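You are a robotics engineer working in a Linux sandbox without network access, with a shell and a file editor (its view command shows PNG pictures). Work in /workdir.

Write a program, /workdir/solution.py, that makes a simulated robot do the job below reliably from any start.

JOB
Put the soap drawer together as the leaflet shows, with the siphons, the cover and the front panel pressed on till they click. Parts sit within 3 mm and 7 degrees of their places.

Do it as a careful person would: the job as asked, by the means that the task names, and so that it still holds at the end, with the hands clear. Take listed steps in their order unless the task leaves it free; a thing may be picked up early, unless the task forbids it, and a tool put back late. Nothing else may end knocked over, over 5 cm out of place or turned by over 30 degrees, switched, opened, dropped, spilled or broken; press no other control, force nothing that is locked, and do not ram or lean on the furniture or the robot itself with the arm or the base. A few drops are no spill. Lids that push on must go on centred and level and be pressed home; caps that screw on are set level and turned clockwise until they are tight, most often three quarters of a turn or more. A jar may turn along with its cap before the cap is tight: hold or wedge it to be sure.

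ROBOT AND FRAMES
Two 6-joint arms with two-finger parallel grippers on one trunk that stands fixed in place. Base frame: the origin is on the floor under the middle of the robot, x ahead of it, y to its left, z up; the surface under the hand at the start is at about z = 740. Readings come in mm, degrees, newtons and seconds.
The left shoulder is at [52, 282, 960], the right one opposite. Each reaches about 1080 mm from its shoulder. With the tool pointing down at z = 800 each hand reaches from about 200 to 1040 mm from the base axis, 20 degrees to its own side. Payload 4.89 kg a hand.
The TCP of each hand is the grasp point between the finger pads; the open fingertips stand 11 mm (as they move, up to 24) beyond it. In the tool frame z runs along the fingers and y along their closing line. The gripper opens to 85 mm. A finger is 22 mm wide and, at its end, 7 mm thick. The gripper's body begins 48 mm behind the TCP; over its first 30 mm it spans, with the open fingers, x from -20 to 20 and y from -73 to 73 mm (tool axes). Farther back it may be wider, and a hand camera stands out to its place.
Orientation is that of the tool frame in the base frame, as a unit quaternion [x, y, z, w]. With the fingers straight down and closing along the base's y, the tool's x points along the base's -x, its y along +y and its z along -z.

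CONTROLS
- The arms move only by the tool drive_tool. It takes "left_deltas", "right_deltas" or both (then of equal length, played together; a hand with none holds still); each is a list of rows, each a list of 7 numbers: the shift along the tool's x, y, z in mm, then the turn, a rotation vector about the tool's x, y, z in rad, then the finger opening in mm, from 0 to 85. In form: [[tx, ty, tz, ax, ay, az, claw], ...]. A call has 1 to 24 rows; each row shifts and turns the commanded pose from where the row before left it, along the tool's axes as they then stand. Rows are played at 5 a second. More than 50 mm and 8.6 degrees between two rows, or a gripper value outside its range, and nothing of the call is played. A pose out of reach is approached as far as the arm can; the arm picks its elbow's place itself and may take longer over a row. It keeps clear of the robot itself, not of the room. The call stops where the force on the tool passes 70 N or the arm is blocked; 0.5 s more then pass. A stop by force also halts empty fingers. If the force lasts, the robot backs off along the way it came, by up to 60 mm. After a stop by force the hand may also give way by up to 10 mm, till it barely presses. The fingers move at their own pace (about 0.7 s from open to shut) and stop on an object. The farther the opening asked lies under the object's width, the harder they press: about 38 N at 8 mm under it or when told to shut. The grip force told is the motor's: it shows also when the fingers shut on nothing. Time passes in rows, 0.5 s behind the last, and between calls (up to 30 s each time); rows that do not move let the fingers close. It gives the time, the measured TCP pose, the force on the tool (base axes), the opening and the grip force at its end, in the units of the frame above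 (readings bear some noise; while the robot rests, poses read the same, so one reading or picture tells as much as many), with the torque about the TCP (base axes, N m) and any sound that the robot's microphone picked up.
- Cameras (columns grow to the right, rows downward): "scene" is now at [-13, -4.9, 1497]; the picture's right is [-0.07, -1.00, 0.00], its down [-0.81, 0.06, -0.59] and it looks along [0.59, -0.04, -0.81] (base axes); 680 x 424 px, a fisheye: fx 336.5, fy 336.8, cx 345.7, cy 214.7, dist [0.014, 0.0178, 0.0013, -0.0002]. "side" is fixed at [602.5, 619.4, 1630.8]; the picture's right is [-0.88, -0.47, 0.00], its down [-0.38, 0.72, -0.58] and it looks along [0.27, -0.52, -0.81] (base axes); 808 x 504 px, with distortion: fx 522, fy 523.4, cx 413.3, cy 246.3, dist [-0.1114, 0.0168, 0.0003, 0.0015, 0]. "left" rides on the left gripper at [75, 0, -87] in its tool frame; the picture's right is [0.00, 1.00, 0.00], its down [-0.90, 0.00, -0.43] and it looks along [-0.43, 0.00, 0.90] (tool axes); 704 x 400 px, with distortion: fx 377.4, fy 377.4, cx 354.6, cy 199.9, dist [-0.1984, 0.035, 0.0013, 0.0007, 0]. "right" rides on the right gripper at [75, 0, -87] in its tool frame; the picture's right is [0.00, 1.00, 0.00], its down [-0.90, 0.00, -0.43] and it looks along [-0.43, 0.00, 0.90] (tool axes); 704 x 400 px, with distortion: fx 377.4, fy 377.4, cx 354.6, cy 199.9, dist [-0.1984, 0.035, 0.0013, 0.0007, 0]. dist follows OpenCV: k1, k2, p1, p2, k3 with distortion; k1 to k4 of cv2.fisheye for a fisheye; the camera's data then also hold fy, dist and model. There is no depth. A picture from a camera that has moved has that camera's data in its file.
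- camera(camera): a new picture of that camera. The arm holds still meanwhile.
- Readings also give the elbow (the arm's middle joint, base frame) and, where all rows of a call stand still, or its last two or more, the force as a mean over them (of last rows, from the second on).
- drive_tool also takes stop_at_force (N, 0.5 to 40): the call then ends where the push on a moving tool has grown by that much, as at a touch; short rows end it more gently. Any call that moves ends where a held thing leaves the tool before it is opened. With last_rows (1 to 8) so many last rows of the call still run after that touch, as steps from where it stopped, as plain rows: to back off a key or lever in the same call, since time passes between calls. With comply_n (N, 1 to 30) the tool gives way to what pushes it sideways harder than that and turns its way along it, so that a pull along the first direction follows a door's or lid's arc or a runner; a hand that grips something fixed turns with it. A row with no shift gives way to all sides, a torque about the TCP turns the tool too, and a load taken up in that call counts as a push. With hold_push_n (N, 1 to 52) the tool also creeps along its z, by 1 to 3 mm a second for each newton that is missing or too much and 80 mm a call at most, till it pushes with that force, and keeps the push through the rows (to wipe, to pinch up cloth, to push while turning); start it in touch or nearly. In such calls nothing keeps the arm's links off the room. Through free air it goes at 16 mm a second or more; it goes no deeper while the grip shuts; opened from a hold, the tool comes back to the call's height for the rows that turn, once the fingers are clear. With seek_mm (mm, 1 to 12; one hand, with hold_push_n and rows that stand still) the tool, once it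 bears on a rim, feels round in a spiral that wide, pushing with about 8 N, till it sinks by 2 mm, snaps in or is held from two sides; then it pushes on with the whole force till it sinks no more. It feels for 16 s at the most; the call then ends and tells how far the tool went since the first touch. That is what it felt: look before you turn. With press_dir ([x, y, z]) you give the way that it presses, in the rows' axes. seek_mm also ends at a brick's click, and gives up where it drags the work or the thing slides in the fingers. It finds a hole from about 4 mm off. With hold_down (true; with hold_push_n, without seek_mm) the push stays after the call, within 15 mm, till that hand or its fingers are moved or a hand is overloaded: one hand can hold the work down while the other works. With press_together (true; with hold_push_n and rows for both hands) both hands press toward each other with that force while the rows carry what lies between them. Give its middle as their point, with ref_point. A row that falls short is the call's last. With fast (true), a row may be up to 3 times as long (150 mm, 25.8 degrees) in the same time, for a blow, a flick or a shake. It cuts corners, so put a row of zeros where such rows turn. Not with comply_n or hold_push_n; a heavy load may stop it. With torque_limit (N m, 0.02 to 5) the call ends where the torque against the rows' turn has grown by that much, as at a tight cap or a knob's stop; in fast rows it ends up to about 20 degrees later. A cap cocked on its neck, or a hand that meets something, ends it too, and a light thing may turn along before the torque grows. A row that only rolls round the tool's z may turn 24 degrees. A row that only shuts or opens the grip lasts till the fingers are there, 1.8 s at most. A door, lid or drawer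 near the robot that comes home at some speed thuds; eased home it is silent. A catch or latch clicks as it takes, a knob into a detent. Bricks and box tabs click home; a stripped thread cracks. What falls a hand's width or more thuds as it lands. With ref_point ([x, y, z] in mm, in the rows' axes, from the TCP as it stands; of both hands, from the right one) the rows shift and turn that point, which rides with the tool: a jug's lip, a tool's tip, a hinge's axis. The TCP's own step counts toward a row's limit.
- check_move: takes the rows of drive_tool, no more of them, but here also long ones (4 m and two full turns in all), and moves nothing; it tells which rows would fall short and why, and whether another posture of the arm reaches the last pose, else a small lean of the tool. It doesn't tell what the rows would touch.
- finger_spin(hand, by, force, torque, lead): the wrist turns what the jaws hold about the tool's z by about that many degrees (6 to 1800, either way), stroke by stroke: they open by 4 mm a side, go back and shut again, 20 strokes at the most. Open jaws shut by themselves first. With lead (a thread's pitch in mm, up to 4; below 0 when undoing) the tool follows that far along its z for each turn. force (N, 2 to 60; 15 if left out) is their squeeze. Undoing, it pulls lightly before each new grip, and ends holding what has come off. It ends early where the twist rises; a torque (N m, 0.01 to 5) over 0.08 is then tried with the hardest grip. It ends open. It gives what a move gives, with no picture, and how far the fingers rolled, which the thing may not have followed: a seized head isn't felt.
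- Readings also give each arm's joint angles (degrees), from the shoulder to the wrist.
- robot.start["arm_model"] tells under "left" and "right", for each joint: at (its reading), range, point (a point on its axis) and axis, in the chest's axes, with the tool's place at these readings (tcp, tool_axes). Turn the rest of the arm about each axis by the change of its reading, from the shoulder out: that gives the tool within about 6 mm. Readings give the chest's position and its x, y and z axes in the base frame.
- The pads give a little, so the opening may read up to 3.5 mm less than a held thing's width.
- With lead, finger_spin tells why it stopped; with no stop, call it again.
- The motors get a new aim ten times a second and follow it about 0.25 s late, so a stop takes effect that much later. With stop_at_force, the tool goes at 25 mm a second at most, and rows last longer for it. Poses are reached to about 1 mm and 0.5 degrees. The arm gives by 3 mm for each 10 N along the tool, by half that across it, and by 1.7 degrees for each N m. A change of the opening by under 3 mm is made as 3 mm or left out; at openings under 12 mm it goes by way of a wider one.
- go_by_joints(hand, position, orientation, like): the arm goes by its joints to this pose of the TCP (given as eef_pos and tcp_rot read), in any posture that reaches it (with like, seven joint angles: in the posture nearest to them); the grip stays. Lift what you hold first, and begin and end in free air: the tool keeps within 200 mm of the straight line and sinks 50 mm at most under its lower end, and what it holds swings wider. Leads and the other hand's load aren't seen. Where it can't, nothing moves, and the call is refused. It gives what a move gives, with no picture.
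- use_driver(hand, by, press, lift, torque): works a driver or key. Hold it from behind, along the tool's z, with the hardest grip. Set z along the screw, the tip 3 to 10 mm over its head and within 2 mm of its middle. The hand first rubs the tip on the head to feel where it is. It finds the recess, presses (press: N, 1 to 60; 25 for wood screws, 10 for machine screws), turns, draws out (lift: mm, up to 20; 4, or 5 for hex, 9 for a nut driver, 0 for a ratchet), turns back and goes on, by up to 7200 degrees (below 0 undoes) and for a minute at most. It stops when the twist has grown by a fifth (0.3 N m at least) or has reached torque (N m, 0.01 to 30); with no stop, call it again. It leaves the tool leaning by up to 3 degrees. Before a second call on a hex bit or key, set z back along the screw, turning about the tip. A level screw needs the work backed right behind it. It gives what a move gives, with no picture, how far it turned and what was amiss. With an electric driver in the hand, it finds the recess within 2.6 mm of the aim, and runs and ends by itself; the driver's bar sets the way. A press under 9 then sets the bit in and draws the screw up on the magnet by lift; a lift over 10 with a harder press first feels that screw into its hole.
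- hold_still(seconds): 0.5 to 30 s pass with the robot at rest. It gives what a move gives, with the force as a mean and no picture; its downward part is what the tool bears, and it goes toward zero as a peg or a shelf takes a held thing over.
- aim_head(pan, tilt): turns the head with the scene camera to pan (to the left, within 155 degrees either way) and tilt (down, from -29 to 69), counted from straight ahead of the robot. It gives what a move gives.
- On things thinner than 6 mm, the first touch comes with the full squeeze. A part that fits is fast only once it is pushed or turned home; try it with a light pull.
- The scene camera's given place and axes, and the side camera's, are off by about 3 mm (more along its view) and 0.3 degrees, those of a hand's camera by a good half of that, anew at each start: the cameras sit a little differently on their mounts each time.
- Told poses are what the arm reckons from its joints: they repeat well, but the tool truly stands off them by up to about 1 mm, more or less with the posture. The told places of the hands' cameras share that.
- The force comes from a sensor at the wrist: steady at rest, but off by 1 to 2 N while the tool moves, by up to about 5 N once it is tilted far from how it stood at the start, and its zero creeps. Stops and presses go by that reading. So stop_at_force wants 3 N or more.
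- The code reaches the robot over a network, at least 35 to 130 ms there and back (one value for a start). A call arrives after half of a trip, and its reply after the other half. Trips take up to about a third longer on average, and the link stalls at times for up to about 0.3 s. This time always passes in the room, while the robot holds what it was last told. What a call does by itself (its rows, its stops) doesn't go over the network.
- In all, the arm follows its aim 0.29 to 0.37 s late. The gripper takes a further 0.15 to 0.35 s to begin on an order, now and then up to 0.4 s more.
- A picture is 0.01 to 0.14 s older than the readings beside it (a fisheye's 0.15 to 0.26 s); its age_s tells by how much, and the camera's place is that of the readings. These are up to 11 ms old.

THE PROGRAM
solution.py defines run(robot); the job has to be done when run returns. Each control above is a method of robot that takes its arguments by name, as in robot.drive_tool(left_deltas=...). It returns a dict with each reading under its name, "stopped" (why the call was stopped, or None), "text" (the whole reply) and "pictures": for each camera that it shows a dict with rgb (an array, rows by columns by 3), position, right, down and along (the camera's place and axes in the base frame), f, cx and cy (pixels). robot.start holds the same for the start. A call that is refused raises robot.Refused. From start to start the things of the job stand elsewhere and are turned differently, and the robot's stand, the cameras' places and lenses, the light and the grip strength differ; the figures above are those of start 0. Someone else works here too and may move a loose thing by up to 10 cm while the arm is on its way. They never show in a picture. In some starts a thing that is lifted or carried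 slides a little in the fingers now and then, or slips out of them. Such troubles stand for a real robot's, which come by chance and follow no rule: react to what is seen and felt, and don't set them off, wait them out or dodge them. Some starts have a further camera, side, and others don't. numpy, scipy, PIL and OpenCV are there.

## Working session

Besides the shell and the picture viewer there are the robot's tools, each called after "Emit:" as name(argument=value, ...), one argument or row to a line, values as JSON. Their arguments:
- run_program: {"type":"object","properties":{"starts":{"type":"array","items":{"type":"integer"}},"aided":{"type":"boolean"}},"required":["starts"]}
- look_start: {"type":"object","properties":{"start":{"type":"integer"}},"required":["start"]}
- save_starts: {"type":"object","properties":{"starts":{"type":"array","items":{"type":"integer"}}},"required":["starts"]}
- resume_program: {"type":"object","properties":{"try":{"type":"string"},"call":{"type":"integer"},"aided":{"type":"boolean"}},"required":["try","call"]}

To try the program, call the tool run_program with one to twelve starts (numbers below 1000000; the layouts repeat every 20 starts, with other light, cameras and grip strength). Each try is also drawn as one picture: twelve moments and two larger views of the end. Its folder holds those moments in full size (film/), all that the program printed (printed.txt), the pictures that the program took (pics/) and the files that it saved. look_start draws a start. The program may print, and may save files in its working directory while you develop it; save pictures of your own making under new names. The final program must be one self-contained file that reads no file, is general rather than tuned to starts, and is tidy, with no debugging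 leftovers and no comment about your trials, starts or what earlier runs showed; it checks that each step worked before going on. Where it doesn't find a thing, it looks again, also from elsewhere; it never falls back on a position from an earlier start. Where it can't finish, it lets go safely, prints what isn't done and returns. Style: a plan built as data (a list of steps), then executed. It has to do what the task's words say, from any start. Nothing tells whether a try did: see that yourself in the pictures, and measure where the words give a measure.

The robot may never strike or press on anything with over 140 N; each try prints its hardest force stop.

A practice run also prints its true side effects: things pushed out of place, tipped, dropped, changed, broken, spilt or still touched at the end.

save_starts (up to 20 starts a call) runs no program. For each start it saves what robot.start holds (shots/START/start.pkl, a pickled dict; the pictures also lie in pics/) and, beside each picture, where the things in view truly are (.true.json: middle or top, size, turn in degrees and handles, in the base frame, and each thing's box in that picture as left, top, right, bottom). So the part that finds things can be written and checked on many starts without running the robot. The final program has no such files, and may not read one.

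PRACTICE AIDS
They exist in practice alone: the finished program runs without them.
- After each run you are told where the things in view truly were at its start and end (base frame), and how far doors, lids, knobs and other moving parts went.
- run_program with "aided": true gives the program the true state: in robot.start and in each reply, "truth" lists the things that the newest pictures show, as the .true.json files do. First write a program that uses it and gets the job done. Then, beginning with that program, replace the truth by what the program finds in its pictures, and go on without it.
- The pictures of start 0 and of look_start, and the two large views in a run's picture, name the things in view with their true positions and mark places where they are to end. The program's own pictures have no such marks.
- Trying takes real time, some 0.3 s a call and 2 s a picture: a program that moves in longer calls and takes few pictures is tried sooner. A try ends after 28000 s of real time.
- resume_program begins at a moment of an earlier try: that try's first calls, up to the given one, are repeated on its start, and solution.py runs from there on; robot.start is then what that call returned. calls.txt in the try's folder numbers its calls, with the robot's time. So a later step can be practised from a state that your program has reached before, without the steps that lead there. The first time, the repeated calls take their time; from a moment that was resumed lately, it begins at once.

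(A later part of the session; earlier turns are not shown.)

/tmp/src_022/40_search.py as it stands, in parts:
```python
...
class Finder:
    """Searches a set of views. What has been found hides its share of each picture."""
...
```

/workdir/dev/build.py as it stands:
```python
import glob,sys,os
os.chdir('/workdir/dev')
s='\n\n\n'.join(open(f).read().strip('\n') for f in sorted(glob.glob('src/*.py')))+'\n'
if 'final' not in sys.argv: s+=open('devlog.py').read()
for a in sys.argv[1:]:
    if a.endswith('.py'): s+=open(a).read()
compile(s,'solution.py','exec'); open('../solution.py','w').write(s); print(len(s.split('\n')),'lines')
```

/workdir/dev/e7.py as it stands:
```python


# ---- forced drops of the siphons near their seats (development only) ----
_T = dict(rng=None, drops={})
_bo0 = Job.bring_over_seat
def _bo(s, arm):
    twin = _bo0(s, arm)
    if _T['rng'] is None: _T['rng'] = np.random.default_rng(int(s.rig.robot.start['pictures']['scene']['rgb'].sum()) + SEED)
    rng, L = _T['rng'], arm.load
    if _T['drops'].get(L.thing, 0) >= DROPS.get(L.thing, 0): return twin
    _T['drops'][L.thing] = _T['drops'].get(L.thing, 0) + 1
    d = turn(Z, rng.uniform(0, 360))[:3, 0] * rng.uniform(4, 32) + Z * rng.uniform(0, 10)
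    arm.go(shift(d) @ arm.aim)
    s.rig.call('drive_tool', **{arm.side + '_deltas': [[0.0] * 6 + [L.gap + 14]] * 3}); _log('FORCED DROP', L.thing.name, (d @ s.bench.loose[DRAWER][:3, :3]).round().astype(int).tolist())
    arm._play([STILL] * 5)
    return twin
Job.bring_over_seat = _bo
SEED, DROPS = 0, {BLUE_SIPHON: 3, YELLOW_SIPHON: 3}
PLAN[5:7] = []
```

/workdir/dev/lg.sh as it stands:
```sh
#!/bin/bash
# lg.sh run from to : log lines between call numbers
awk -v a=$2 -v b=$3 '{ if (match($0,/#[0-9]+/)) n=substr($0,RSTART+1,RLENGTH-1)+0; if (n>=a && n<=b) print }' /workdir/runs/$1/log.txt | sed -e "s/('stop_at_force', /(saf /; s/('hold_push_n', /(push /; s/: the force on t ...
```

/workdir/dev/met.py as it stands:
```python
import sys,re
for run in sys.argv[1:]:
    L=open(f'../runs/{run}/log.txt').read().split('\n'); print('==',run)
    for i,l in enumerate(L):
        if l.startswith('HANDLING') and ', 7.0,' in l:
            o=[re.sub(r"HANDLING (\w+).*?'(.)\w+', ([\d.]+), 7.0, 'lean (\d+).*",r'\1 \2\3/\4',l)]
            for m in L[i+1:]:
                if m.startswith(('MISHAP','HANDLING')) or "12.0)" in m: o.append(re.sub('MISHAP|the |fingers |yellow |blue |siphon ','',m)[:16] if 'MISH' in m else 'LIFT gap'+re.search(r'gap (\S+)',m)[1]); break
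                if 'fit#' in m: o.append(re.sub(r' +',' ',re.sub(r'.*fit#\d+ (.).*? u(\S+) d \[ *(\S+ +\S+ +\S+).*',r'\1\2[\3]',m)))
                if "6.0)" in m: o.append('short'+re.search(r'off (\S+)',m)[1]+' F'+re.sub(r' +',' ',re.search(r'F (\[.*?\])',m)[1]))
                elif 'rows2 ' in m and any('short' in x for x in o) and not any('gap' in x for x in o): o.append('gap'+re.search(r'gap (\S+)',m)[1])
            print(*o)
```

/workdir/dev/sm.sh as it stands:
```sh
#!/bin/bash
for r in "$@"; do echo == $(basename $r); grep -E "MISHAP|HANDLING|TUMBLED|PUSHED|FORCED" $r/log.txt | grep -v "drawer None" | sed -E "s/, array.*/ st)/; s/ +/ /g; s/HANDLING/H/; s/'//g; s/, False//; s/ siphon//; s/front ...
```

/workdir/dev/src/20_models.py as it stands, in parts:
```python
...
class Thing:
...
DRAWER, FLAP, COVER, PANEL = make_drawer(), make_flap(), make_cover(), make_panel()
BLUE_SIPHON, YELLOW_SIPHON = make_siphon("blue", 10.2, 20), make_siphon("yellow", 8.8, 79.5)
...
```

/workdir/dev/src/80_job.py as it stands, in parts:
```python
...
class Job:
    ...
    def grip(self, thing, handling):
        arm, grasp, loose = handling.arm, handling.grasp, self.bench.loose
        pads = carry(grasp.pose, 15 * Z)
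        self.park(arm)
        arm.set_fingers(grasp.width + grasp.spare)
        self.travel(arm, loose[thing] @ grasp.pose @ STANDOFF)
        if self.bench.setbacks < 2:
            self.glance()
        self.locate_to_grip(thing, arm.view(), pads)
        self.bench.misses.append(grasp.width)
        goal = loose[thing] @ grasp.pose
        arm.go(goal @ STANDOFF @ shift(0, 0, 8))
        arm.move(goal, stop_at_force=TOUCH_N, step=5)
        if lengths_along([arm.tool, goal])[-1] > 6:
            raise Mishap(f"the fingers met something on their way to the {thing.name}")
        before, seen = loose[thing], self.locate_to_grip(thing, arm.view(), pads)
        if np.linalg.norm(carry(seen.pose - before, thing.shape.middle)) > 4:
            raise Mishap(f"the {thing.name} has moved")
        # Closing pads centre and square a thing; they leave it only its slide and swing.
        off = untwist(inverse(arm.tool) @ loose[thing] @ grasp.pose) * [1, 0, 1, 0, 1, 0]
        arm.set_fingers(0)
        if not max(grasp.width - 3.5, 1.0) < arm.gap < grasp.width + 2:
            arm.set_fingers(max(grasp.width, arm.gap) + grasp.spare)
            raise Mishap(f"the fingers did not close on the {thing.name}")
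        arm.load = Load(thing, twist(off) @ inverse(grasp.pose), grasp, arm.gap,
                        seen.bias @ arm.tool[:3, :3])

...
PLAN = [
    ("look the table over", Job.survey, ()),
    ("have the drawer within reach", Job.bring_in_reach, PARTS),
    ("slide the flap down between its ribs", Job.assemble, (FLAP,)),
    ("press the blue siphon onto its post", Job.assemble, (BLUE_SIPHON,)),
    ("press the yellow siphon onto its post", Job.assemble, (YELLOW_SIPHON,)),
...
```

Emit:
resume_program(
  try="022_start66",
  call=350,
  aided=true,
)

```text
start 66: the program crashed; ended at 814 s after 1 calls; force stops 0; side effects: none; picture: runs/023_start66/film.png
truly, at the start (base frame, mm): soap drawer middle [702.0, 104.0, 767.0], turned -123.0 degrees; liquid flap middle [716.0, 304.0, 771.0], turned -104.0 degrees; softener siphon middle [610.0, 275.0, 755.0], turned -8.0 degrees; bleach siphon middle [559.0, 367.0, 763.0], turned -90.0 degrees; siphon cover middle [704.0, -182.0, 751.0], turned 32.0 degrees; drawer front panel middle [566.0, -220.0, 776.0], turned -143.0 degrees; slotted block middle [716.0, 304.0, 749.0], turned -104.0 degrees
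truly, at the end (base frame, mm): soap drawer middle [702.0, 104.0, 767.0], turned -123.0 degrees; liquid flap middle [697.0, 147.0, 769.0], turned -123.0 degrees; softener siphon middle [716.0, 76.0, 770.0], turned 26.0 degrees; bleach siphon middle [681.0, 13.0, 767.0], turned -58.0 degrees; siphon cover middle [704.0, -182.0, 751.0], turned 32.0 degrees; drawer front panel middle [566.0, -220.0, 776.0], turned -143.0 degrees; soap drawer leaflet middle [945.0, 105.0, 873.0], turned -95.0 degrees; slotted block middle [716.0, 304.0, 749.0], turned -103.0 degrees
0), Grasp(pose=array([[ 0.8, -0. , -0.6, 76.4],
       [-0. , -1. ,  0. , -0. ],
       [-0.6,  0. , -0.8, 64. ],
       [ 0. ,  0. ,  0. ,  1. ]]), width=2.5, cost=1.1666666666666667, spare=12.0, glide=0.0), Grasp(pose=array([[ 0.9, -0. , -0.5, 75.2],
       [-0. , -1. ,  0. , -0. ],
       [-0.5,  0. , -0.9, 64.6],
       [ 0. ,  0. ,  0. ,  1. ]]), width=2.5, cost=1.1666666666666667, spare=12.0, glide=0.0), Grasp(pose=array([[ 0.9, -0. , -0.4, 73.9],
       [-0. , -1. ,  0. , -0. ],
       [-0.4,  0. , -0.9, 64.7],
       [ 0. ,  0. ,  0. ,  1. ]]), width=2.5, cost=1.1666666666666667, spare=12.0, glide=0.0), Grasp(pose=array([[ 1. , -0. , -0.3, 72.7],
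       [-0. , -1. ,  0. , -0. ],
       [-0.3,  0. , -1. , 64.4],
       [ 0. ,  0. ,  0. ,  1. ]]), width=2.5, cost=1.1666666666666667, spare=12.0, glide=0.0), Grasp(pose=array([[ 1. , -0. , -0.1, 71.4],
       [-0. , -1. ,  0. , -0. ],
       [-0.1,  0. , -1. , 63.6],
       [ 0. ,  0. ,  0. ,  1. ]]), width=2.5, cost=1.1666666666666667, spare=12.0, glide=0.0), Grasp(pose=array([[ 1. , -0. , -0. , 70. ],
       [-0. , -1. ,  0. , -0. ],
       [-0. ,  0. , -1. , 62.3],
       [ 0. ,  0. ,  0. ,  1. ]]), width=2.5, cost=1.1666666666666667, spare=12.0, glide=0.0), Grasp(pose=array([[ 1. , -0. ,  0.1, 68.6],
       [-0. , -1. , -0. ,  0. ],
       [ 0.1,  0. , -1. , 63.6],
       [ 0. ,  0. ,  0. ,  1. ]]), width=2.5, cost=1.1666666666666667, spare=12.0, glide=0.0), Grasp(pose=array([[ 1. , -0. ,  0.3, 67.3],
       [-0. , -1. , -0. ,  0. ],
       [ 0.3,  0. , -1. , 64.4],
       [ 0. ,  0. ,  0. ,  1. ]]), width=2.5, cost=1.1666666666666667, spare=12.0, glide=0.0), Grasp(pose=array([[ 0.9, -0. ,  0.4, 66.1],
       [-0. , -1. , -0. ,  0. ],
       [ 0.4,  0. , -0.9, 64.7],
       [ 0. ,  0. ,  0. ,  1. ]]), width=2.5, cost=1.1666666666666667, spare=12.0, glide=0.0), Grasp(pose=array([[ 0.9, -0. ,  0.5, 64.8],
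       [-0. , -1. , -0. ,  0. ],
       [ 0.5,  0. , -0.9, 64.6],
       [ 0. ,  0. ,  0. ,  1. ]]), width=2.5, cost=1.1666666666666667, spare=12.0, glide=0.0), Grasp(pose=array([[ 0.8, -0. ,  0.6, 63.6],
       [-0. , -1. , -0. ,  0. ],
       [ 0.6,  0. , -0.8, 64. ],
       [ 0. ,  0. ,  0. ,  1. ]]), width=2.5, cost=1.1666666666666667, spare=12.0, glide=0.0), Grasp(pose=array([[ 0.7, -0. ,  0.7, 62.7],
       [-0. , -1. , -0. ,  0. ],
       [ 0.7,  0. , -0.7, 63. ],
       [ 0. ,  0. ,  0. ,  1. ]]), width=2.5, cost=1.1666666666666667, spare=12.0, glide=0.0)], spans=(), safe_rests=1, seat=None)
```

```bash
cd /workdir/dev; grep -m3 -oE "^(KeyError|  File).{0,90}" ../runs/023_start66/printed.txt | tail -2; cat > e8.py <<'E'


# ---- resumed after the blue siphon (development only) ----
_sv0 = Finder.survey
def _sv(s, known, fitted):
    if not fitted: fitted.extend([FLAP, BLUE_SIPHON])
    return _sv0(s, known, fitted)
Finder.survey = _sv
Thing.__repr__ = lambda s: s.name
PLAN[:] = [("free", Job.free_hands, ()), PLAN[0], ("look", Job.examine, (YELLOW_SIPHON,)), PLAN[4]]
ATTEMPTS = 6
E
echo 'Thing.__repr__ = lambda s: s.name' >> devlog.py; python3 build.py e8.py
```

```text
  File "<frozen runpy>", line 88, in _run_code
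1907 lines
```

Emit:
resume_program(
  try="022_start66",
  call=350,
  aided=true,
)

```text
start 66: the program ran to its end; ended at 1085 s after 105 calls; force stops 0; side effects: none; picture: runs/024_start66/film.png
truly, at the start (base frame, mm): soap drawer middle [702.0, 104.0, 767.0], turned -123.0 degrees; liquid flap middle [716.0, 304.0, 771.0], turned -104.0 degrees; softener siphon middle [610.0, 275.0, 755.0], turned -8.0 degrees; bleach siphon middle [559.0, 367.0, 763.0], turned -90.0 degrees; siphon cover middle [704.0, -182.0, 751.0], turned 32.0 degrees; drawer front panel middle [566.0, -220.0, 776.0], turned -143.0 degrees; slotted block middle [716.0, 304.0, 749.0], turned -104.0 degrees
truly, at the end (base frame, mm): soap drawer middle [702.0, 96.0, 767.0], turned -122.0 degrees; liquid flap middle [697.0, 140.0, 769.0], turned -122.0 degrees; softener siphon middle [716.0, 68.0, 770.0], turned 27.0 degrees; bleach siphon middle [684.0, 19.0, 770.0], turned -145.0 degrees; siphon cover middle [704.0, -182.0, 751.0], turned 32.0 degrees; drawer front panel middle [566.0, -220.0, 776.0], turned -143.0 degrees; soap drawer leaflet middle [945.0, 105.0, 873.0], turned -95.0 degrees; slotted block middle [716.0, 304.0, 749.0], turned -103.0 degrees
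press the yellow siphon onto its post: the fingers met something on their way to the yellow siphon
The soap drawer is put together.
```

Emit:
resume_program(
  try="022_start65",
  call=346,
  aided=true,
)

```text
start 65: the program ran to its end; ended at 1015 s after 67 calls; force stops 0; side effects: none; picture: runs/025_start65/film.png
truly, at the start (base frame, mm): soap drawer middle [675.0, 88.0, 767.0], turned 10.0 degrees; liquid flap middle [805.0, 245.0, 771.0], turned -72.0 degrees; softener siphon middle [637.0, 253.0, 755.0], turned 162.0 degrees; bleach siphon middle [563.0, 299.0, 763.0], turned -85.0 degrees; siphon cover middle [689.0, -140.0, 751.0], turned -149.0 degrees; drawer front panel middle [570.0, -92.0, 776.0], turned -168.0 degrees; slotted block middle [805.0, 245.0, 749.0], turned -72.0 degrees
truly, at the end (base frame, mm): soap drawer middle [672.0, 91.0, 767.0], turned 10.0 degrees; liquid flap middle [644.0, 59.0, 769.0], turned -170.0 degrees; softener siphon middle [683.0, 120.0, 770.0], turned -75.0 degrees; bleach siphon middle [741.0, 131.0, 770.0], turned -32.0 degrees; siphon cover middle [689.0, -140.0, 751.0], turned -149.0 degrees; drawer front panel middle [570.0, -92.0, 776.0], turned -168.0 degrees; slotted block middle [805.0, 245.0, 749.0], turned -72.0 degrees; soap drawer leaflet middle [973.0, 136.0, 873.0], turned -89.0 degrees
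The soap drawer is put together.
```

Emit:
resume_program(
  try="021_start203",
  call=165,
  aided=true,
)

```text
start 203: the program ran to its end; ended at 537 s after 85 calls; force stops 0; side effects: none; picture: runs/026_start203/film.png
truly, at the start (base frame, mm): soap drawer middle [643.0, -23.0, 767.0], turned -90.0 degrees; liquid flap middle [798.0, 196.0, 771.0], turned -60.0 degrees; softener siphon middle [769.0, 43.0, 755.0], turned 16.0 degrees; bleach siphon middle [788.0, 99.0, 754.0], turned -9.0 degrees; siphon cover middle [800.0, -237.0, 751.0], turned -42.0 degrees; drawer front panel middle [578.0, -289.0, 776.0], turned -164.0 degrees; slotted block middle [798.0, 196.0, 749.0], turned -60.0 degrees
truly, at the end (base frame, mm): soap drawer middle [642.0, -23.0, 767.0], turned -90.0 degrees; liquid flap middle [615.0, 11.0, 769.0], turned -90.0 degrees; softener siphon middle [669.0, -39.0, 770.0], turned -94.0 degrees; bleach siphon middle [669.0, -98.0, 770.0], turned -171.0 degrees; siphon cover middle [800.0, -237.0, 751.0], turned -42.0 degrees; drawer front panel middle [578.0, -289.0, 776.0], turned -164.0 degrees; slotted block middle [798.0, 196.0, 749.0], turned -60.0 degrees; soap drawer leaflet middle [1023.0, -64.0, 873.0], turned -97.0 degrees
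The soap drawer is put together.
```

```bash
cd /workdir/dev; sed -i 's/^SEED, DROPS.*/SEED, DROPS = 0, {FLAP: 1, BLUE_SIPHON: 2, YELLOW_SIPHON: 3, COVER: 1, PANEL: 1}/; /^PLAN\[5:7\]/d' e7.py; cat >> e7.py <<'E'
_print0 = print
def print(*a, **k):
    if k or not str(a[0]).startswith(('press', 'slide')): _print0(*a, **k)
E
python3 build.py e7.py; cp -r src /tmp/src_027
```

```text
1917 lines
```

Emit:
run_program(
  starts=[70,71,72,73,74,75,76,77],
  aided=true,
)

```text
start 70: the program ran to its end; ended at 1035 s after 408 calls; force stops 0; side effects: none; picture: runs/027_start70/film.png
truly, at the start (base frame, mm): soap drawer middle [836.0, 58.0, 767.0], turned -146.0 degrees; liquid flap middle [931.0, 295.0, 771.0], turned -85.0 degrees; softener siphon middle [845.0, 239.0, 755.0], turned 72.0 degrees; bleach siphon middle [760.0, 332.0, 754.0], turned 112.0 degrees; siphon cover middle [870.0, -133.0, 751.0], turned 79.0 degrees; drawer front panel middle [755.0, -202.0, 752.0], turned 16.0 degrees
truly, at the end (base frame, mm): soap drawer middle [836.0, 58.0, 767.0], turned -146.0 degrees; liquid flap middle [783.0, 55.0, 749.0], turned 125.0 degrees; softener siphon middle [845.0, 239.0, 755.0], turned 72.0 degrees; bleach siphon middle [760.0, 332.0, 754.0], turned 112.0 degrees; siphon cover middle [870.0, -133.0, 751.0], turned 79.0 degrees; drawer front panel middle [755.0, -202.0, 752.0], turned 16.0 degrees
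Not done: slide the flap down between its ribs; press the blue siphon onto its post; press the yellow siphon onto its post; press the cover on over the siphons; press the front panel down its rail; take the hands away

start 71: the program ran to its end; ended at 2171 s after 889 calls; force stops 1, the hardest at 70 N; side effects: none; picture: runs/027_start71/film.png
truly, at the start (base frame, mm): soap drawer middle [808.0, -60.0, 767.0], turned -107.0 degrees; liquid flap middle [830.0, 175.0, 771.0], turned -96.0 degrees; softener siphon middle [651.0, 44.0, 755.0], turned -54.0 degrees; bleach siphon middle [732.0, 276.0, 763.0], turned -88.0 degrees; siphon cover middle [977.0, -350.0, 751.0], turned -81.0 degrees; drawer front panel middle [752.0, -367.0, 776.0], turned 168.0 degrees; slotted block middle [830.0, 175.0, 749.0], turned -96.0 degrees
truly, at the end (base frame, mm): soap drawer middle [806.0, -62.0, 767.0], turned -110.0 degrees; liquid flap middle [793.0, -21.0, 769.0], turned -110.0 degrees; softener siphon middle [827.0, -86.0, 770.0], turned -150.0 degrees; bleach siphon middle [807.0, -142.0, 770.0], turned -78.0 degrees; siphon cover middle [817.0, -114.0, 801.0], turned -110.0 degrees; drawer front panel middle [767.0, -173.0, 776.0], turned -110.0 degrees
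The soap drawer is put together.

start 72: the program ran to its end; ended at 2571 s after 1033 calls; force stops 0; side effects: none; picture: runs/027_start72/film.png
truly, at the start (base frame, mm): soap drawer middle [644.0, 10.0, 767.0], turned -27.0 degrees; liquid flap middle [756.0, 197.0, 771.0], turned -88.0 degrees; softener siphon middle [662.0, 174.0, 755.0], turned -64.0 degrees; bleach siphon middle [643.0, 389.0, 754.0], turned 10.0 degrees; siphon cover middle [676.0, -287.0, 751.0], turned -94.0 degrees; drawer front panel middle [604.0, -198.0, 776.0], turned 174.0 degrees; slotted block middle [756.0, 197.0, 749.0], turned -88.0 degrees
truly, at the end (base frame, mm): soap drawer middle [645.0, 13.0, 767.0], turned -28.0 degrees; liquid flap middle [602.0, 5.0, 769.0], turned -28.0 degrees; softener siphon middle [672.0, 29.0, 770.0], turned -31.0 degrees; bleach siphon middle [724.0, 1.0, 770.0], turned -138.0 degrees; siphon cover middle [698.0, 15.0, 801.0], turned -28.0 degrees; drawer front panel middle [750.0, -43.0, 776.0], turned -28.0 degrees
The soap drawer is put together.

start 73: the program ran to its end; ended at 1565 s after 655 calls; force stops 0; side effects: none; picture: runs/027_start73/film.png
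truly, at the start (base frame, mm): soap drawer middle [755.0, 92.0, 767.0], turned -161.0 degrees; liquid flap middle [876.0, 283.0, 771.0], turned -107.0 degrees; softener siphon middle [762.0, 239.0, 755.0], turned -42.0 degrees; bleach siphon middle [604.0, 331.0, 754.0], turned -133.0 degrees; siphon cover middle [764.0, -316.0, 751.0], turned 137.0 degrees; drawer front panel middle [605.0, -138.0, 776.0], turned 168.0 degrees; slotted block middle [876.0, 283.0, 749.0], turned -107.0 degrees
truly, at the end (base frame, mm): soap drawer middle [755.0, 91.0, 767.0], turned -161.0 degrees; liquid flap middle [778.0, 128.0, 769.0], turned 19.0 degrees; softener siphon middle [748.0, 60.0, 770.0], turned -9.0 degrees; bleach siphon middle [693.0, 41.0, 770.0], turned -74.0 degrees; siphon cover middle [721.0, 51.0, 801.0], turned 19.0 degrees; drawer front panel middle [643.0, 53.0, 776.0], turned -161.0 degrees
The soap drawer is put together.

start 74: the program ran to its end; ended at 2263 s after 958 calls; force stops 0; side effects: none; picture: runs/027_start74/film.png
truly, at the start (base frame, mm): soap drawer middle [742.0, 25.0, 767.0], turned 13.0 degrees; liquid flap middle [798.0, 185.0, 771.0], turned -118.0 degrees; softener siphon middle [625.0, 179.0, 755.0], turned 159.0 degrees; bleach siphon middle [849.0, 335.0, 754.0], turned -154.0 degrees; siphon cover middle [761.0, -207.0, 751.0], turned -102.0 degrees; drawer front panel middle [637.0, -188.0, 752.0], turned 16.0 degrees; slotted block middle [798.0, 185.0, 749.0], turned -118.0 degrees
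truly, at the end (base frame, mm): soap drawer middle [744.0, 26.0, 767.0], turned 14.0 degrees; liquid flap middle [717.0, -9.0, 769.0], turned -167.0 degrees; softener siphon middle [753.0, 56.0, 770.0], turned -10.0 degrees; bleach siphon middle [810.0, 70.0, 770.0], turned -66.0 degrees; siphon cover middle [781.0, 63.0, 801.0], turned -166.0 degrees; drawer front panel middle [859.0, 54.0, 776.0], turned 13.0 degrees
The soap drawer is put together.

start 75: the program ran to its end; ended at 2821 s after 1151 calls; force stops 0; side effects: none; picture: runs/027_start75/film.png
truly, at the start (base frame, mm): soap drawer middle [761.0, -133.0, 767.0], turned 15.0 degrees; liquid flap middle [895.0, 64.0, 771.0], turned -58.0 degrees; softener siphon middle [653.0, 109.0, 755.0], turned 177.0 degrees; bleach siphon middle [621.0, 265.0, 763.0], turned -63.0 degrees; siphon cover middle [985.0, -332.0, 751.0], turned -32.0 degrees; drawer front panel middle [705.0, -311.0, 776.0], turned 176.0 degrees; slotted block middle [895.0, 64.0, 749.0], turned -58.0 degrees
truly, at the end (base frame, mm): soap drawer middle [763.0, -131.0, 767.0], turned 15.0 degrees; liquid flap middle [737.0, -166.0, 769.0], turned 14.0 degrees; softener siphon middle [772.0, -101.0, 770.0], turned 178.0 degrees; bleach siphon middle [829.0, -86.0, 770.0], turned 28.0 degrees; siphon cover middle [800.0, -93.0, 801.0], turned -165.0 degrees; drawer front panel middle [878.0, -101.0, 776.0], turned 15.0 degrees
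The soap drawer is put together.

start 76: the program ran to its end; ended at 937 s after 428 calls; force stops 0; side effects: none; picture: runs/027_start76/film.png
truly, at the start (base frame, mm): soap drawer middle [709.0, -15.0, 767.0], turned 114.0 degrees; liquid flap middle [866.0, 144.0, 771.0], turned -96.0 degrees; softener siphon middle [640.0, 166.0, 763.0], turned -97.0 degrees; bleach siphon middle [824.0, 260.0, 763.0], turned -82.0 degrees; siphon cover middle [873.0, -280.0, 751.0], turned 10.0 degrees; drawer front panel middle [603.0, -231.0, 752.0], turned -56.0 degrees
truly, at the end (base frame, mm): soap drawer middle [710.0, -10.0, 767.0], turned 114.0 degrees; liquid flap middle [749.0, -30.0, 769.0], turned -66.0 degrees; softener siphon middle [679.0, -6.0, 770.0], turned -178.0 degrees; bleach siphon middle [656.0, 48.0, 770.0], turned -101.0 degrees; siphon cover middle [667.0, 20.0, 801.0], turned 114.0 degrees; drawer front panel middle [663.0, 98.0, 776.0], turned 113.0 degrees
The soap drawer is put together.

start 77: the program ran to its end; ended at 1579 s after 675 calls; force stops 0; side effects: none; picture: runs/027_start77/film.png
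truly, at the start (base frame, mm): soap drawer middle [853.0, 94.0, 767.0], turned -93.0 degrees; liquid flap middle [903.0, 311.0, 771.0], turned -109.0 degrees; softener siphon middle [764.0, 300.0, 755.0], turned -154.0 degrees; bleach siphon middle [698.0, 447.0, 754.0], turned 37.0 degrees; siphon cover middle [835.0, -163.0, 751.0], turned -108.0 degrees; drawer front panel middle [697.0, -78.0, 752.0], turned -30.0 degrees; slotted block middle [903.0, 311.0, 749.0], turned -109.0 degrees
truly, at the end (base frame, mm): soap drawer middle [852.0, 99.0, 767.0], turned -94.0 degrees; liquid flap middle [827.0, 135.0, 769.0], turned -94.0 degrees; softener siphon middle [878.0, 81.0, 770.0], turned 117.0 degrees; bleach siphon middle [874.0, 22.0, 770.0], turned -90.0 degrees; siphon cover middle [876.0, 52.0, 801.0], turned -94.0 degrees; drawer front panel middle [844.0, -19.0, 776.0], turned -93.0 degrees
The soap drawer is put together.
```

```bash
cd /workdir/dev; for s in 0 1 2 3 4 5 6 7; do echo -n "7$s drops $(grep -c FORCED ../runs/027_start7$s/log.txt): "; grep MISHAP ../runs/027_start7$s/log.txt | grep -v slipped | sed -E 's/MISHAP//; s/the fingers met something on their way to/MET/; s/the fingers did not close on/NOCLOSE/; s/ the / /g; s/ siphon//; s/there is no way.*/NOWAY/' | cut -c1-90 | tr '\n' '|'; echo " slips $(grep -c 'MISHAP.*slipped' ../runs/027_start7$s/log.txt)"; done; python3 met.py 027_start7{1,2,3,4,5,7} | sed -E 's/ [a-z][01]\.[0-9]+\/[^]]*\]//g; s/ F\[[^]]*\]//' | tr '\n' ';' | sed 's/==/\n/g'
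```

```text
70 drops 1: #59 NOWAY|#88 NOWAY|#117 NOWAY|#146 NOWAY|#175 NOWAY|#204 NOWAY|#233 NOWAY|#262 NOWAY|#291 NOWAY|#320 NOWAY|#348 NOWAY|#377 NOWAY|#406 NOWAY| slips 1
71 drops 8: #76 flap is not where it was|#336 yellow is not where it was|#420 MET yellow|#459 NOCLOSE yellow|#499 NOCLOSE yellow|#536 MET yellow|#539 left hand fell short|#809 right hand fell short| slips 8
72 drops 8: #91 flap is nowhere to be seen|#152 flap is nowhere to be seen|#213 flap is nowhere to be seen|#274 flap is nowhere to be seen|#335 flap is nowhere to be seen|#413 flap is not where it was|#591 NOCLOSE blue| slips 7
73 drops 8: #384 yellow is not where it was| slips 8
74 drops 8: #437 cover has been moved|#612 cover is not where it was|#657 cover is not where it was|#746 cover is not where it was| slips 11
75 drops 8: #911 left hand stopped in row 8 (left hand): held thing left tool; commanded pose is now m|#956 left hand stopped in row 20 (left hand): held thing left tool; commanded pose is now |#1011 NOCLOSE front panel|#1065 NOCLOSE front panel| slips 17
76 drops 6:  slips 5
77 drops 5: #79 flap is not where it was|#273 NOWAY|#302 NOWAY|#331 NOWAY|#464 right hand fell short| slips 4

 027_start71;flap l4/75 short0.7 gap4.0 LIFT gap4.0;blue r3/90 short0.7 gap2.9 LIFT gap2.9;blue r3/90 short0.3 gap2.9 LIFT gap2.9;yellow r14/30 short15.9 #420 met somethi;yellow r14/45 short3.9 gap0.0 #459 did not clo;yellow r14/45 short2.2 gap0.0 #499 did not clo;yellow l3/90 short10.1 #536 met somethi;yellow l3/90 short0.5 gap2.9 LIFT gap2.9;yellow r14/30 short0.3 gap13.6 LIFT gap13.6;
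 027_start72;flap l4/90 short0.7 gap3.8 LIFT gap3.8;blue l46/90 short1.0 gap48.0 #591 did not clo;blue l46/90 short0.6 gap46.1 LIFT gap46.1;yellow r14/30 short0.4 gap14.1 LIFT gap14.1;yellow l17.6/90 short0.3 gap17.6 LIFT gap17.6;yellow r14/30 short0.5 gap13.4 LIFT gap13.4;
 027_start73;flap l13.6/90 short3.6 gap13.9 LIFT gap13.9;yellow r14/15 short0.5 gap13.6 LIFT gap13.6;yellow l14/15 short3.9 gap13.9 LIFT gap13.9;
 027_start74;blue l32/60 short0.6 gap31.6 LIFT gap31.6;yellow l14/30 short0.4 gap14.0 LIFT gap14.0;cover l13.5/135 short0.6 gap13.7 LIFT gap13.7;cover l57/135 short0.2 gap57.1 LIFT gap57.1;cover l12.5/135 short1.0 gap12.9 LIFT gap12.9;cover l57/135 short0.7 gap57.1 LIFT gap57.1;front l72/90 short0.8 gap72.0 LIFT gap72.0;
 027_start75;blue r3/90 short0.5 gap2.7 LIFT gap2.7;blue r3/90 short0.4 gap2.7 LIFT gap2.7;yellow r3/90 short0.6 gap2.7 LIFT gap2.7;yellow r3/90 short0.6 gap2.7 LIFT gap2.7;yellow l14/30 short0.7 gap14.1 LIFT gap14.1;front l72/90 short0.3 gap72.0 LIFT gap48.1;front l72/90 short0.7 gap72.0 LIFT gap72.0;
 027_start77;flap r4/75 short0.4 gap3.9 LIFT gap3.9;blue l3/90 short0.6 gap2.8 LIFT gap2.8;blue l3/90 short0.5 gap2.8 LIFT gap2.8;
```

```bash
cd /workdir/dev; f() { ./lg.sh 027_start$1 $2 $3 ${4:-140} | sed -E 's/ t[0-9.]+ / /'; }; grep -n -E "stopped in" ../runs/027_start71/log.txt | grep -v -E "stop_at_force|held thing" | cut -c1-260; f 71 535 540 190; f 71 808 809 200;  f 77 463 464 200; echo; bash sm.sh ../runs/027_start72 | head -9 | cut -c1-250; bash sm.sh ../runs/027_start75 | tail -n +10 | cut -c1-170;  bash sm.sh ../runs/027_start77 | sed -n '6,10p' | cut -c1-170
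```

```text
556:  #498 t1232.6 r rows2 [821.9, -144.9, 809.3] F [-0.4, 1.3, 5.4] gap 0.0 off 3.6 stopped in row 1 (right hand): the force on the tool passed its limit at 70 N (the readings are from after the stops so far: 1, the hardest at 70 N
 #535 l rows2 [773.5, -149.1, 842.4] F [0.1, 1.4, 0.6] gap 9.9 off 0.4 stops so far: 1, the hardest at 70 N
 #536 l rows10 (saf 6.0) [789.8, -147.9, 814.6] F [0.5, 1.6, 0.4] gap 9.9 off 10.1 stopped in row 9 (left hand)
MISHAP#536 the fingers met something on their way to the yellow siphon
 #537 l rows9 [765.0, -150.2, 908.1] F [-0.3, 1.5, 0.0] gap 9.9 off 0.2 stops so far: 1, the hardest at 70 N
 #538 l rows24 [526.0, 316.5, 1083.2] F [0.7, 1.1, 0.1] gap 9.9 off 3.4 stops so far: 1, the hardest at 70 N
 #539 l rows6 [499.9, 398.9, 1114.0] F [1.1, 1.2, 0.9] gap 9.9 off 4.0 stops so far: 1, the hardest at 70 N
MISHAP#539 the left hand fell short
 #540 l rows3 [500.9, 399.9, 1110.1] F [1.1, 1.4, 1.0] gap 9.9 off 0.8 stops so far: 1, the hardest at 70 N
 #808 r rows6 [762.9, -158.2, 894.3] F [-2.0, -1.9, 8.6] gap 0.0 off 5.1 stops so far: 1, the hardest at 70 N
MISHAP#808 the front panel has slipped out of the fingers
 #809 r rows19 [500.8, -401.1, 1105.8] F [0.2, -0.1, -0.5] gap 0.0 off 4.2 stops so far: 1, the hardest at 70 N
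MISHAP#809 the right hand fell short
 fit#463 drawer u0.89/0.84 d [ 0.3 -0.4 -0.1 0.1 0. -0. ] at [854.3 97. 767.4]
 #464 r rows2 [878.9, 54.1, 840.1] F [0.0, -0.7, -0.2] gap 14.0 off 20.5 right hand out of reach, approached as far as the arm can: row 1 (row 1: joint 3 at its end (1 is at the shoulder); sho
MISHAP#464 the right hand fell short

== 027_start72
(l12/0:0.2)|DROP|
  M#30 the flap slipped| T#59 u0.49/0.44 tilt 175 err 3 true 90| T#75 u0.51/0.41 tilt 179 err 2 true 90| T#91 u0.43/0.38 tilt 176 err 3 true 90|
  M#91 the flap is nowhere to be seen| T#120 u0.48/0.45 tilt 176 err 2 true 90| T#136 u0.52/0.46 tilt 175 err 3 true 90| T#152 u0.48/0.43 tilt 4 err 2 true 90|
  M#152 the flap is nowhere to be seen| T#181 u0.48/0.43 tilt 176 err 2 true 90| T#197 u0.49/0.45 tilt 5 err 2 true 90| T#213 u0.44/0.36 tilt 175 err 2 true 90|
  M#213 the flap is nowhere to be seen| T#242 u0.50/0.43 tilt 178 err 2 true 90| T#258 u0.47/0.42 tilt 177 err 2 true 90| T#274 u0.52/0.49 tilt 175 err 2 true 90|
  M#274 the flap is nowhere to be seen| T#303 u0.50/0.40 tilt 176 err 2 true 90| T#319 u0.48/0.43 tilt 176 err 2 true 90| T#335 u0.50/0.46 tilt 175 err 2 true 90|
  M#335 the flap is nowhere to be seen| T#363 u0.48/0.44 tilt 176 err 5 true 90| T#379 u0.50/0.42 tilt 176 err 3 true 90| T#395 u0.84/0.77 tilt 90 err 1 true 90|(l4*/90:73.2 st)|
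  M#413 the flap is not where it was| T#442 u0.76/0.69 tilt 83 err 2 true 83|(r24/39:35.7)|PUSHED flap True|(l14/45:9.4 st)|(r14/0:1.8)|DROP|
  M#459 the yellow slipped| T#490 u0.99/0.98 tilt 76 err 1 true 76|(l14/45:16.2 st)|(r14/0:2.4)|
  M#520 the yellow slipped| T#550 u1.00/0.99 tilt 0 err 1 true 0|(r14/0:2.8)|DROP|
  M#567 the yellow slipped| T#597 u0.91/0.89 tilt 87 err 1 true 87|(r3*/90:33.3 st)|(l14/8:10.0)|
  M#627 the yellow slipped| T#658 u0.97/0.96 tilt 75 err 1 true 76|(l14/15:11.0)|DROP|
  M#676 the yellow slipped| T#705 u0.88/0.85 tilt 38 err 1 true 38|(l14*/30:27.1 st)|(r14/0:2.5)|
  M#735 the yellow slipped| T#766 u1.00/1.00 tilt 0 err 1 true 0|(r14/0:2.4)|(r14/8:2.0)|DROP|
  M#803 the cover slipped| T#832 u0.84/0.84 tilt 8 err 1 true 8|(r14/8:1.9)|(r23.6/0:2.4)|DROP|
  M#869 the panel slipped| T#899 u0.98/0.96 tilt 90 err 0 true 90|(l72*/90:29.4 st)|
  M#911 the left hand stopped in row 8 (left hand): the held thing left the tool; the commanded p|
  M#912 the panel slipped| T#943 u0.97/0.96 tilt 90 err 1 true 90|(l72*/90:37.0 st)|
  M#956 the left hand stopped in row 20 (left hand): the held thing left the tool; the commanded |
  M#957 the panel slipped| T#986 u0.94/0.92 tilt 90 err 1 true 90|(r72/90:22.1 st)|(r23.6/55:12.8 st)|
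  M#1011 the fingers did not close on the panel| T#1040 u0.92/0.90 tilt 90 err 1 true 90|(r72/90:17.8 st)|(r23.6/55:11.5 st)|
  M#1065 the fingers did not close on the panel| T#1094 u0.93/0.90 tilt 90 err 0 true 90|(r72/90:17.4 st)|(r23.6/55:13.4 st)|(r23.6/8:3.9)|
  M#244 the blue slipped| T#273 u0.87/0.83 tilt 79 err 1 true 79|
  M#273 there is no way to take the blue to its place| T#302 u0.90/0.88 tilt 79 err 1 true 79|
  M#302 there is no way to take the blue to its place| T#331 u0.89/0.83 tilt 78 err 2 true 79|
  M#331 there is no way to take the blue to its place| T#359 u0.89/0.81 tilt 78 err 2 true 79|(l3*/90:96.3 st)|(l14/30:11.0 st)|(l14/0:2.2)|(l14/45:10.1 st)|(l14/8:3.0)|D
  M#464 the right hand fell short| T#500 u0.94/0.91 tilt 0 err 1 true 0|(r14/8:3.3)|(l72/90:19.4 st)|(r23.6/45:10.3 st)|(r23.6/0:2.3)|DROP|
```

```bash
cd /workdir/dev; f() { ./lg.sh 027_start$1 $2 $3 ${4:-140} | sed -E 's/ t[0-9.]+ / /'; }; f 77 455 467 175 | grep -v drawer; f 75 998 1011 130 | grep -v bare; export OMP_NUM_THREADS=1; python3 sf.py 027_start75:1009:panel 027_start75:1063:panel 027_start77:463:cover
```

```text
 fit#455 cover u0.83/0.78 d [-0.2 1.1 0.5 -0.1 -0.1 0. ] at [ 835.3 -163.4 752. ]
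 #456 r rows2 [828.2, -161.9, 817.8] F [-0.4, -0.4, 0.4] gap 26.0 off 0.8 
 #457 r rows10 (saf 6.0) [833.3, -162.9, 776.4] F [-0.3, -0.8, 0.4] gap 26.0 off 0.3 
 fit#458 cover u0.91/0.85 d [-0.8 0.2 0.8 -0. -0.2 -0. ] at [ 834.7 -163.3 752.3]
 #459 r rows2 [833.3, -162.9, 776.4] F [-0.1, -0.9, 0.4] gap 14.0 off 0.2 
 #460 r rows4 (saf 12.0) [833.2, -162.9, 787.8] F [-0.1, -0.6, -0.8] gap 14.0 off 0.5 
 fit#461 cover u0.95/0.94 d [-0. 0. -0. -0.1 -0.2 -0. ] at [ 834.6 -163.4 763.8]
 fit#461 cover u0.96/0.95 d [-0.1 0. 0. -0.1 -0.5 -0. ] at [ 834.7 -163.4 763.7]
 #462 r rows16 [875.2, 50.2, 839.3] F [-0.4, -0.9, -0.3] gap 14.0 off 0.7 
 #464 r rows2 [878.9, 54.1, 840.1] F [0.0, -0.7, -0.2] gap 14.0 off 20.5 right hand out of reach, approached as far as the arm can: row 1 (row 1: joint 3 at its end (1
MISHAP#464 the right hand fell short
 #465 r rows4 (saf 12.0) [877.9, 53.8, 852.6] F [-0.4, -0.7, -0.6] gap 14.0 off 0.9 
 #466 r rows18 [878.2, -155.5, 789.5] F [0.0, -0.2, -0.2] gap 14.0 off 1.1 
 fit#467 cover u0.96/0.95 d [-0. -0. 0.1 -0. -0.1 0.1] at [ 879.7 -155.6 765.4]
 fit#467 cover u0.96/0.96 d [-0.1 -0. 0.2 -0. -0.3 0.1] at [ 879.7 -155.6 765.3]
 #998 r rows4 [793.6, -341.0, 861.5] F [-0.8, -2.7, -2.0] gap 72.0 off 1.0 
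 fit#999 front panel u0.86/0.79 d [-0.1 0. -0.2 0.1 -3.9 0.3] at [ 800.4 -329.9 827.1]
 fit#999 front panel u0.80/0.51 d [-0.6 -0. 0.3 0.1 -4.1 0.2] at [ 800.8 -329.4 826.6]
 #1000 r rows17 (saf 3.5) [793.9, -340.7, 851.2] F [-0.3, -2.1, -0.4] gap 72.0 off 6.2 stopped in row 9 (right hand)
 let_go front panel in drawer [ 13.1 -228.3 76.1 -84.8 -35.6 35.3]
 #1001 r rows2 [793.8, -340.7, 851.1] F [-0.4, -2.5, -0.9] gap 84.4 off 0.1 
 #1002 r rows6 [775.0, -374.0, 882.1] F [-1.0, -2.4, -0.7] gap 84.4 off 0.8 
 fit#1003 front panel u0.86/0.83 d [-0.2 1.5 0.6 0. -0. -0.2] at [ 799.8 -330.5 815.6]
HANDLING front panel ('right', 23.6, 12.0, 'lean 55', 'cost 12.8', array([ 832., -364., 740., 0., 0., 0.]))
 #1004 r rows2 [775.0, -373.9, 882.1] F [-1.0, -2.4, -0.4] gap 35.7 off 0.6 
 #1005 r rows22 [752.2, -302.6, 862.5] F [1.5, -0.9, -0.4] gap 35.7 off 0.6 
 fit#1006 front panel u1.00/0.99 d [-0.2 -2.3 0.8 -0.1 -0.1 -1.1] at [ 800.1 -332.2 815.8]
 #1007 r rows2 [757.3, -306.7, 856.4] F [0.6, -1.4, -0.6] gap 35.7 off 0.4 
 #1008 r rows10 (saf 6.0) [778.3, -319.4, 821.6] F [1.0, -0.8, -0.1] gap 35.7 off 0.5 
 fit#1009 front panel u0.98/0.97 d [-0.7 -0.8 0. -0. 0.1 -1.4] at [ 800.1 -333.4 815. ]
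 #1010 r rows2 [778.2, -319.4, 821.5] F [1.4, -0.9, 0.1] gap 26.5 off 0.4 
 #1011 r rows2 [778.2, -319.4, 821.5] F [1.3, -0.9, -0.1] gap 38.9 off 0.3 
MISHAP#1011 the fingers did not close on the front panelTraceback (most recent call last):
  File "/workdir/dev/sf.py", line 21, in <module>
    r=[r for r in pickle.load(open(f'/workdir/runs/{run}/fits.pkl','rb')) if r['tag'][0]==int(n) and (not th or th[0] in r['thing'])][-1]
      ~~~~~~~~~~~~~~~~~~~~~~~~~~~~~~~~~~~~~~~~~~~~~~~~~~~~~~~~~~~~~~~~~~~~~~~~~~~~~~~~~~~~~~~~~~~~~~~~~~~~~~~~~~~~~~~~~~~~~~~~~~~~~~~^^^^
IndexError: list index out of range
```

View /workdir/v/a.jpg

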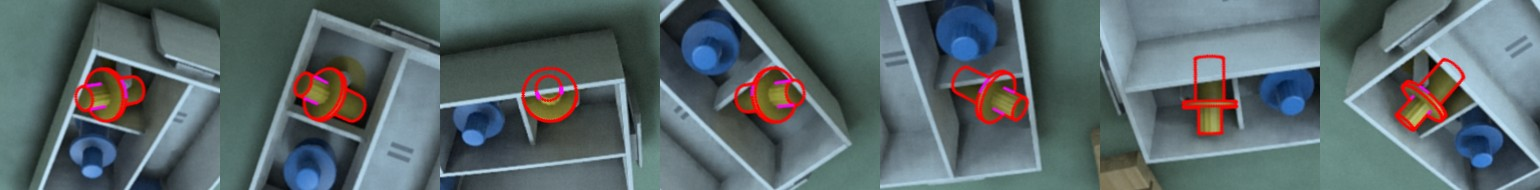

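```bash
cd /workdir/dev && wc -l src/*.py && cat src/60_arms.py
```

```text
  205 src/10_geometry.py
  213 src/20_models.py
  208 src/30_view.py
  269 src/40_search.py
   77 src/50_reach.py
  144 src/60_arms.py
  335 src/70_planner.py
  362 src/80_job.py
 1813 total
# ----------------------------------------------------------------------------
# Driving the robot
# ----------------------------------------------------------------------------

PRESSES_N = (20.0, 36.0, 52.0)
STILL = np.eye(4)


class Mishap(Exception):
    """Something went otherwise than planned."""


class Rig:
    """The robot with its latest readings."""

    def __init__(self, robot):
        self.robot, self.reading = robot, robot.start
        self.table_hues = {}
        self.head_camera = None
        self.clicked = False
        self.arms = [Arm(self, "left"), Arm(self, "right")]

    def call(self, control, **arguments):
        try:
            reply = getattr(self.robot, control)(**arguments)
        except self.robot.Refused as refusal:
            raise Mishap(f"{control} was refused: {refusal}") from refusal
        self.reading = {**self.reading, **reply}
        self.clicked |= any(sound in str(reply.get("heard")) for sound in ("snap", "click"))
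        return reply

    def picture(self, name):
        return self.call("camera", camera=name)["pictures"][name]

    def view(self, name, picture, camera=None):
        """The first picture of each camera has to show the table as a whole."""
        view = View(picture, camera, np.vstack([arm.balls() for arm in self.arms]),
                    self.table_hues.get(name))
        self.table_hues[name] = view.table_hue
        return view

    def head_view(self):
        return self.view("scene", self.picture("scene"), self.head_camera)


@dataclass
class Load:
    thing: Thing
    pose: np.ndarray      # in the tool frame
    grasp: Grasp
    gap: float            # the opening when it was taken
    bias: np.ndarray      # from where it is to where the hand's camera makes it seem
    unsure: bool = False  # it has moved in the fingers, and it is not known how


class Arm:
    def __init__(self, rig, side):
        self.rig, self.side = rig, side
        self.linkage = Linkage(np.add(rig.reading["chest position"],
                                      rig.reading["arm_model"][side]["point"][0]))
        self.aim, self.claw = self.tool, 85.0
        self.mount = self.load = None

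    @property
    def tool(self):
        return pose(Rotation.from_quat(self.read("tcp_rot")).as_matrix(), self.read("eef_pos"))

    @property
    def gap(self):
        return self.read("finger_gap")

    def read(self, name):
        return self.rig.reading[f"{self.side}_{name}"]

    def balls(self):
        return self.linkage.balls(self.linkage.posture(self.tool), self.gap)

    def own_side(self, T):
        """A pose meant for the left arm, mirrored if this is the right one."""
        return self.linkage.mirror @ T @ self.linkage.mirror

    def has_lost_load(self):
        return self.load is not None and self.gap < 0.3 * (self.load.gap - 0.5)

    def view(self):
        """A new picture. The first one, with open fingers, tells how the camera is mounted."""
        picture = self.rig.picture(self.side)
        if self.mount is None:
            pads = fit(OPEN_PADS, self.tool, [View(picture)], self.tool,
                       (2, 2, 3, 0.01, 0.01, 0.01), reaches=(20, 12, 6, 4))
            tool = pads.pose if pads.support > 0.6 else self.tool
            self.mount = inverse(tool) @ told_camera(picture)
        return self.rig.view(self.side, picture, self.tool @ self.mount)

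    def move(self, *goals, step=45.0, **options):
        """Go through tool poses in straight lines, in steps of one length or of one for each
        goal. Tells whether the last one was reached."""
        marks = [self.aim]
        for goal, length in zip(goals, np.broadcast_to(step, len(goals))):
            start = marks[-1]
            d = untwist(inverse(start) @ goal)
            count = int(max(np.linalg.norm(d[:3]) / length, np.linalg.norm(d[3:]) / 8.4)) + 1
            marks += [start @ twist(d * i / count) for i in range(1, count)] + [goal]
        for first in range(0, len(marks) - 1, 23):
            stretch = marks[first:first + 24]
            self.aim = stretch[-1]
            if not self._play([inverse(a) @ b for a, b in zip(stretch, stretch[1:])], **options):
                return False
        return True

    def go(self, *goals, **options):
        if not self.move(*goals, **options):
            raise Mishap(f"the {self.side} hand {self.rig.reading['stopped'] or 'fell short'}")

    def _play(self, legs, **options):
        """Readings scatter round the commanded pose, so they correct it a share at a time."""
        rows = [[*map(float, (*leg[:3, 3], *rotation_vector(leg), self.claw))]
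                for leg in (*legs, STILL)]
        stopped = self.rig.call("drive_tool", **{f"{self.side}_deltas": rows}, **options)["stopped"]
        off = untwist(inverse(self.aim) @ self.tool)
        arrived = not stopped and np.abs(off).max() < 4
        self.aim = self.aim @ twist(0.3 * off) if arrived else self.tool
        if self.has_lost_load():
            raise Mishap(f"the {self.load.thing.name} has slipped out of the fingers")
        return arrived

    def set_fingers(self, opening):
        if self.claw != min(opening, 85.0):
            self.claw = min(opening, 85.0)
            self._play([STILL])
        if self.gap < self.claw - 1.5:
            self._play([STILL] * 4)
        if self.gap < self.claw - 1.5:  # their backs have met something, and would drag it along
            self.claw = max(self.gap - 1.5, 0.0)
            self._play([STILL] * 4)

    def press(self):
        """Push down, harder and harder till something clicks, then ease off."""
        down = (-self.aim[2, :3]).tolist()
        for force in PRESSES_N:
            if not self.rig.clicked:
                self._play([STILL] * 7, hold_push_n=force, press_dir=down)
        self._play([STILL] * 7, hold_push_n=2.0, press_dir=down)
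        self.aim = self.tool
```

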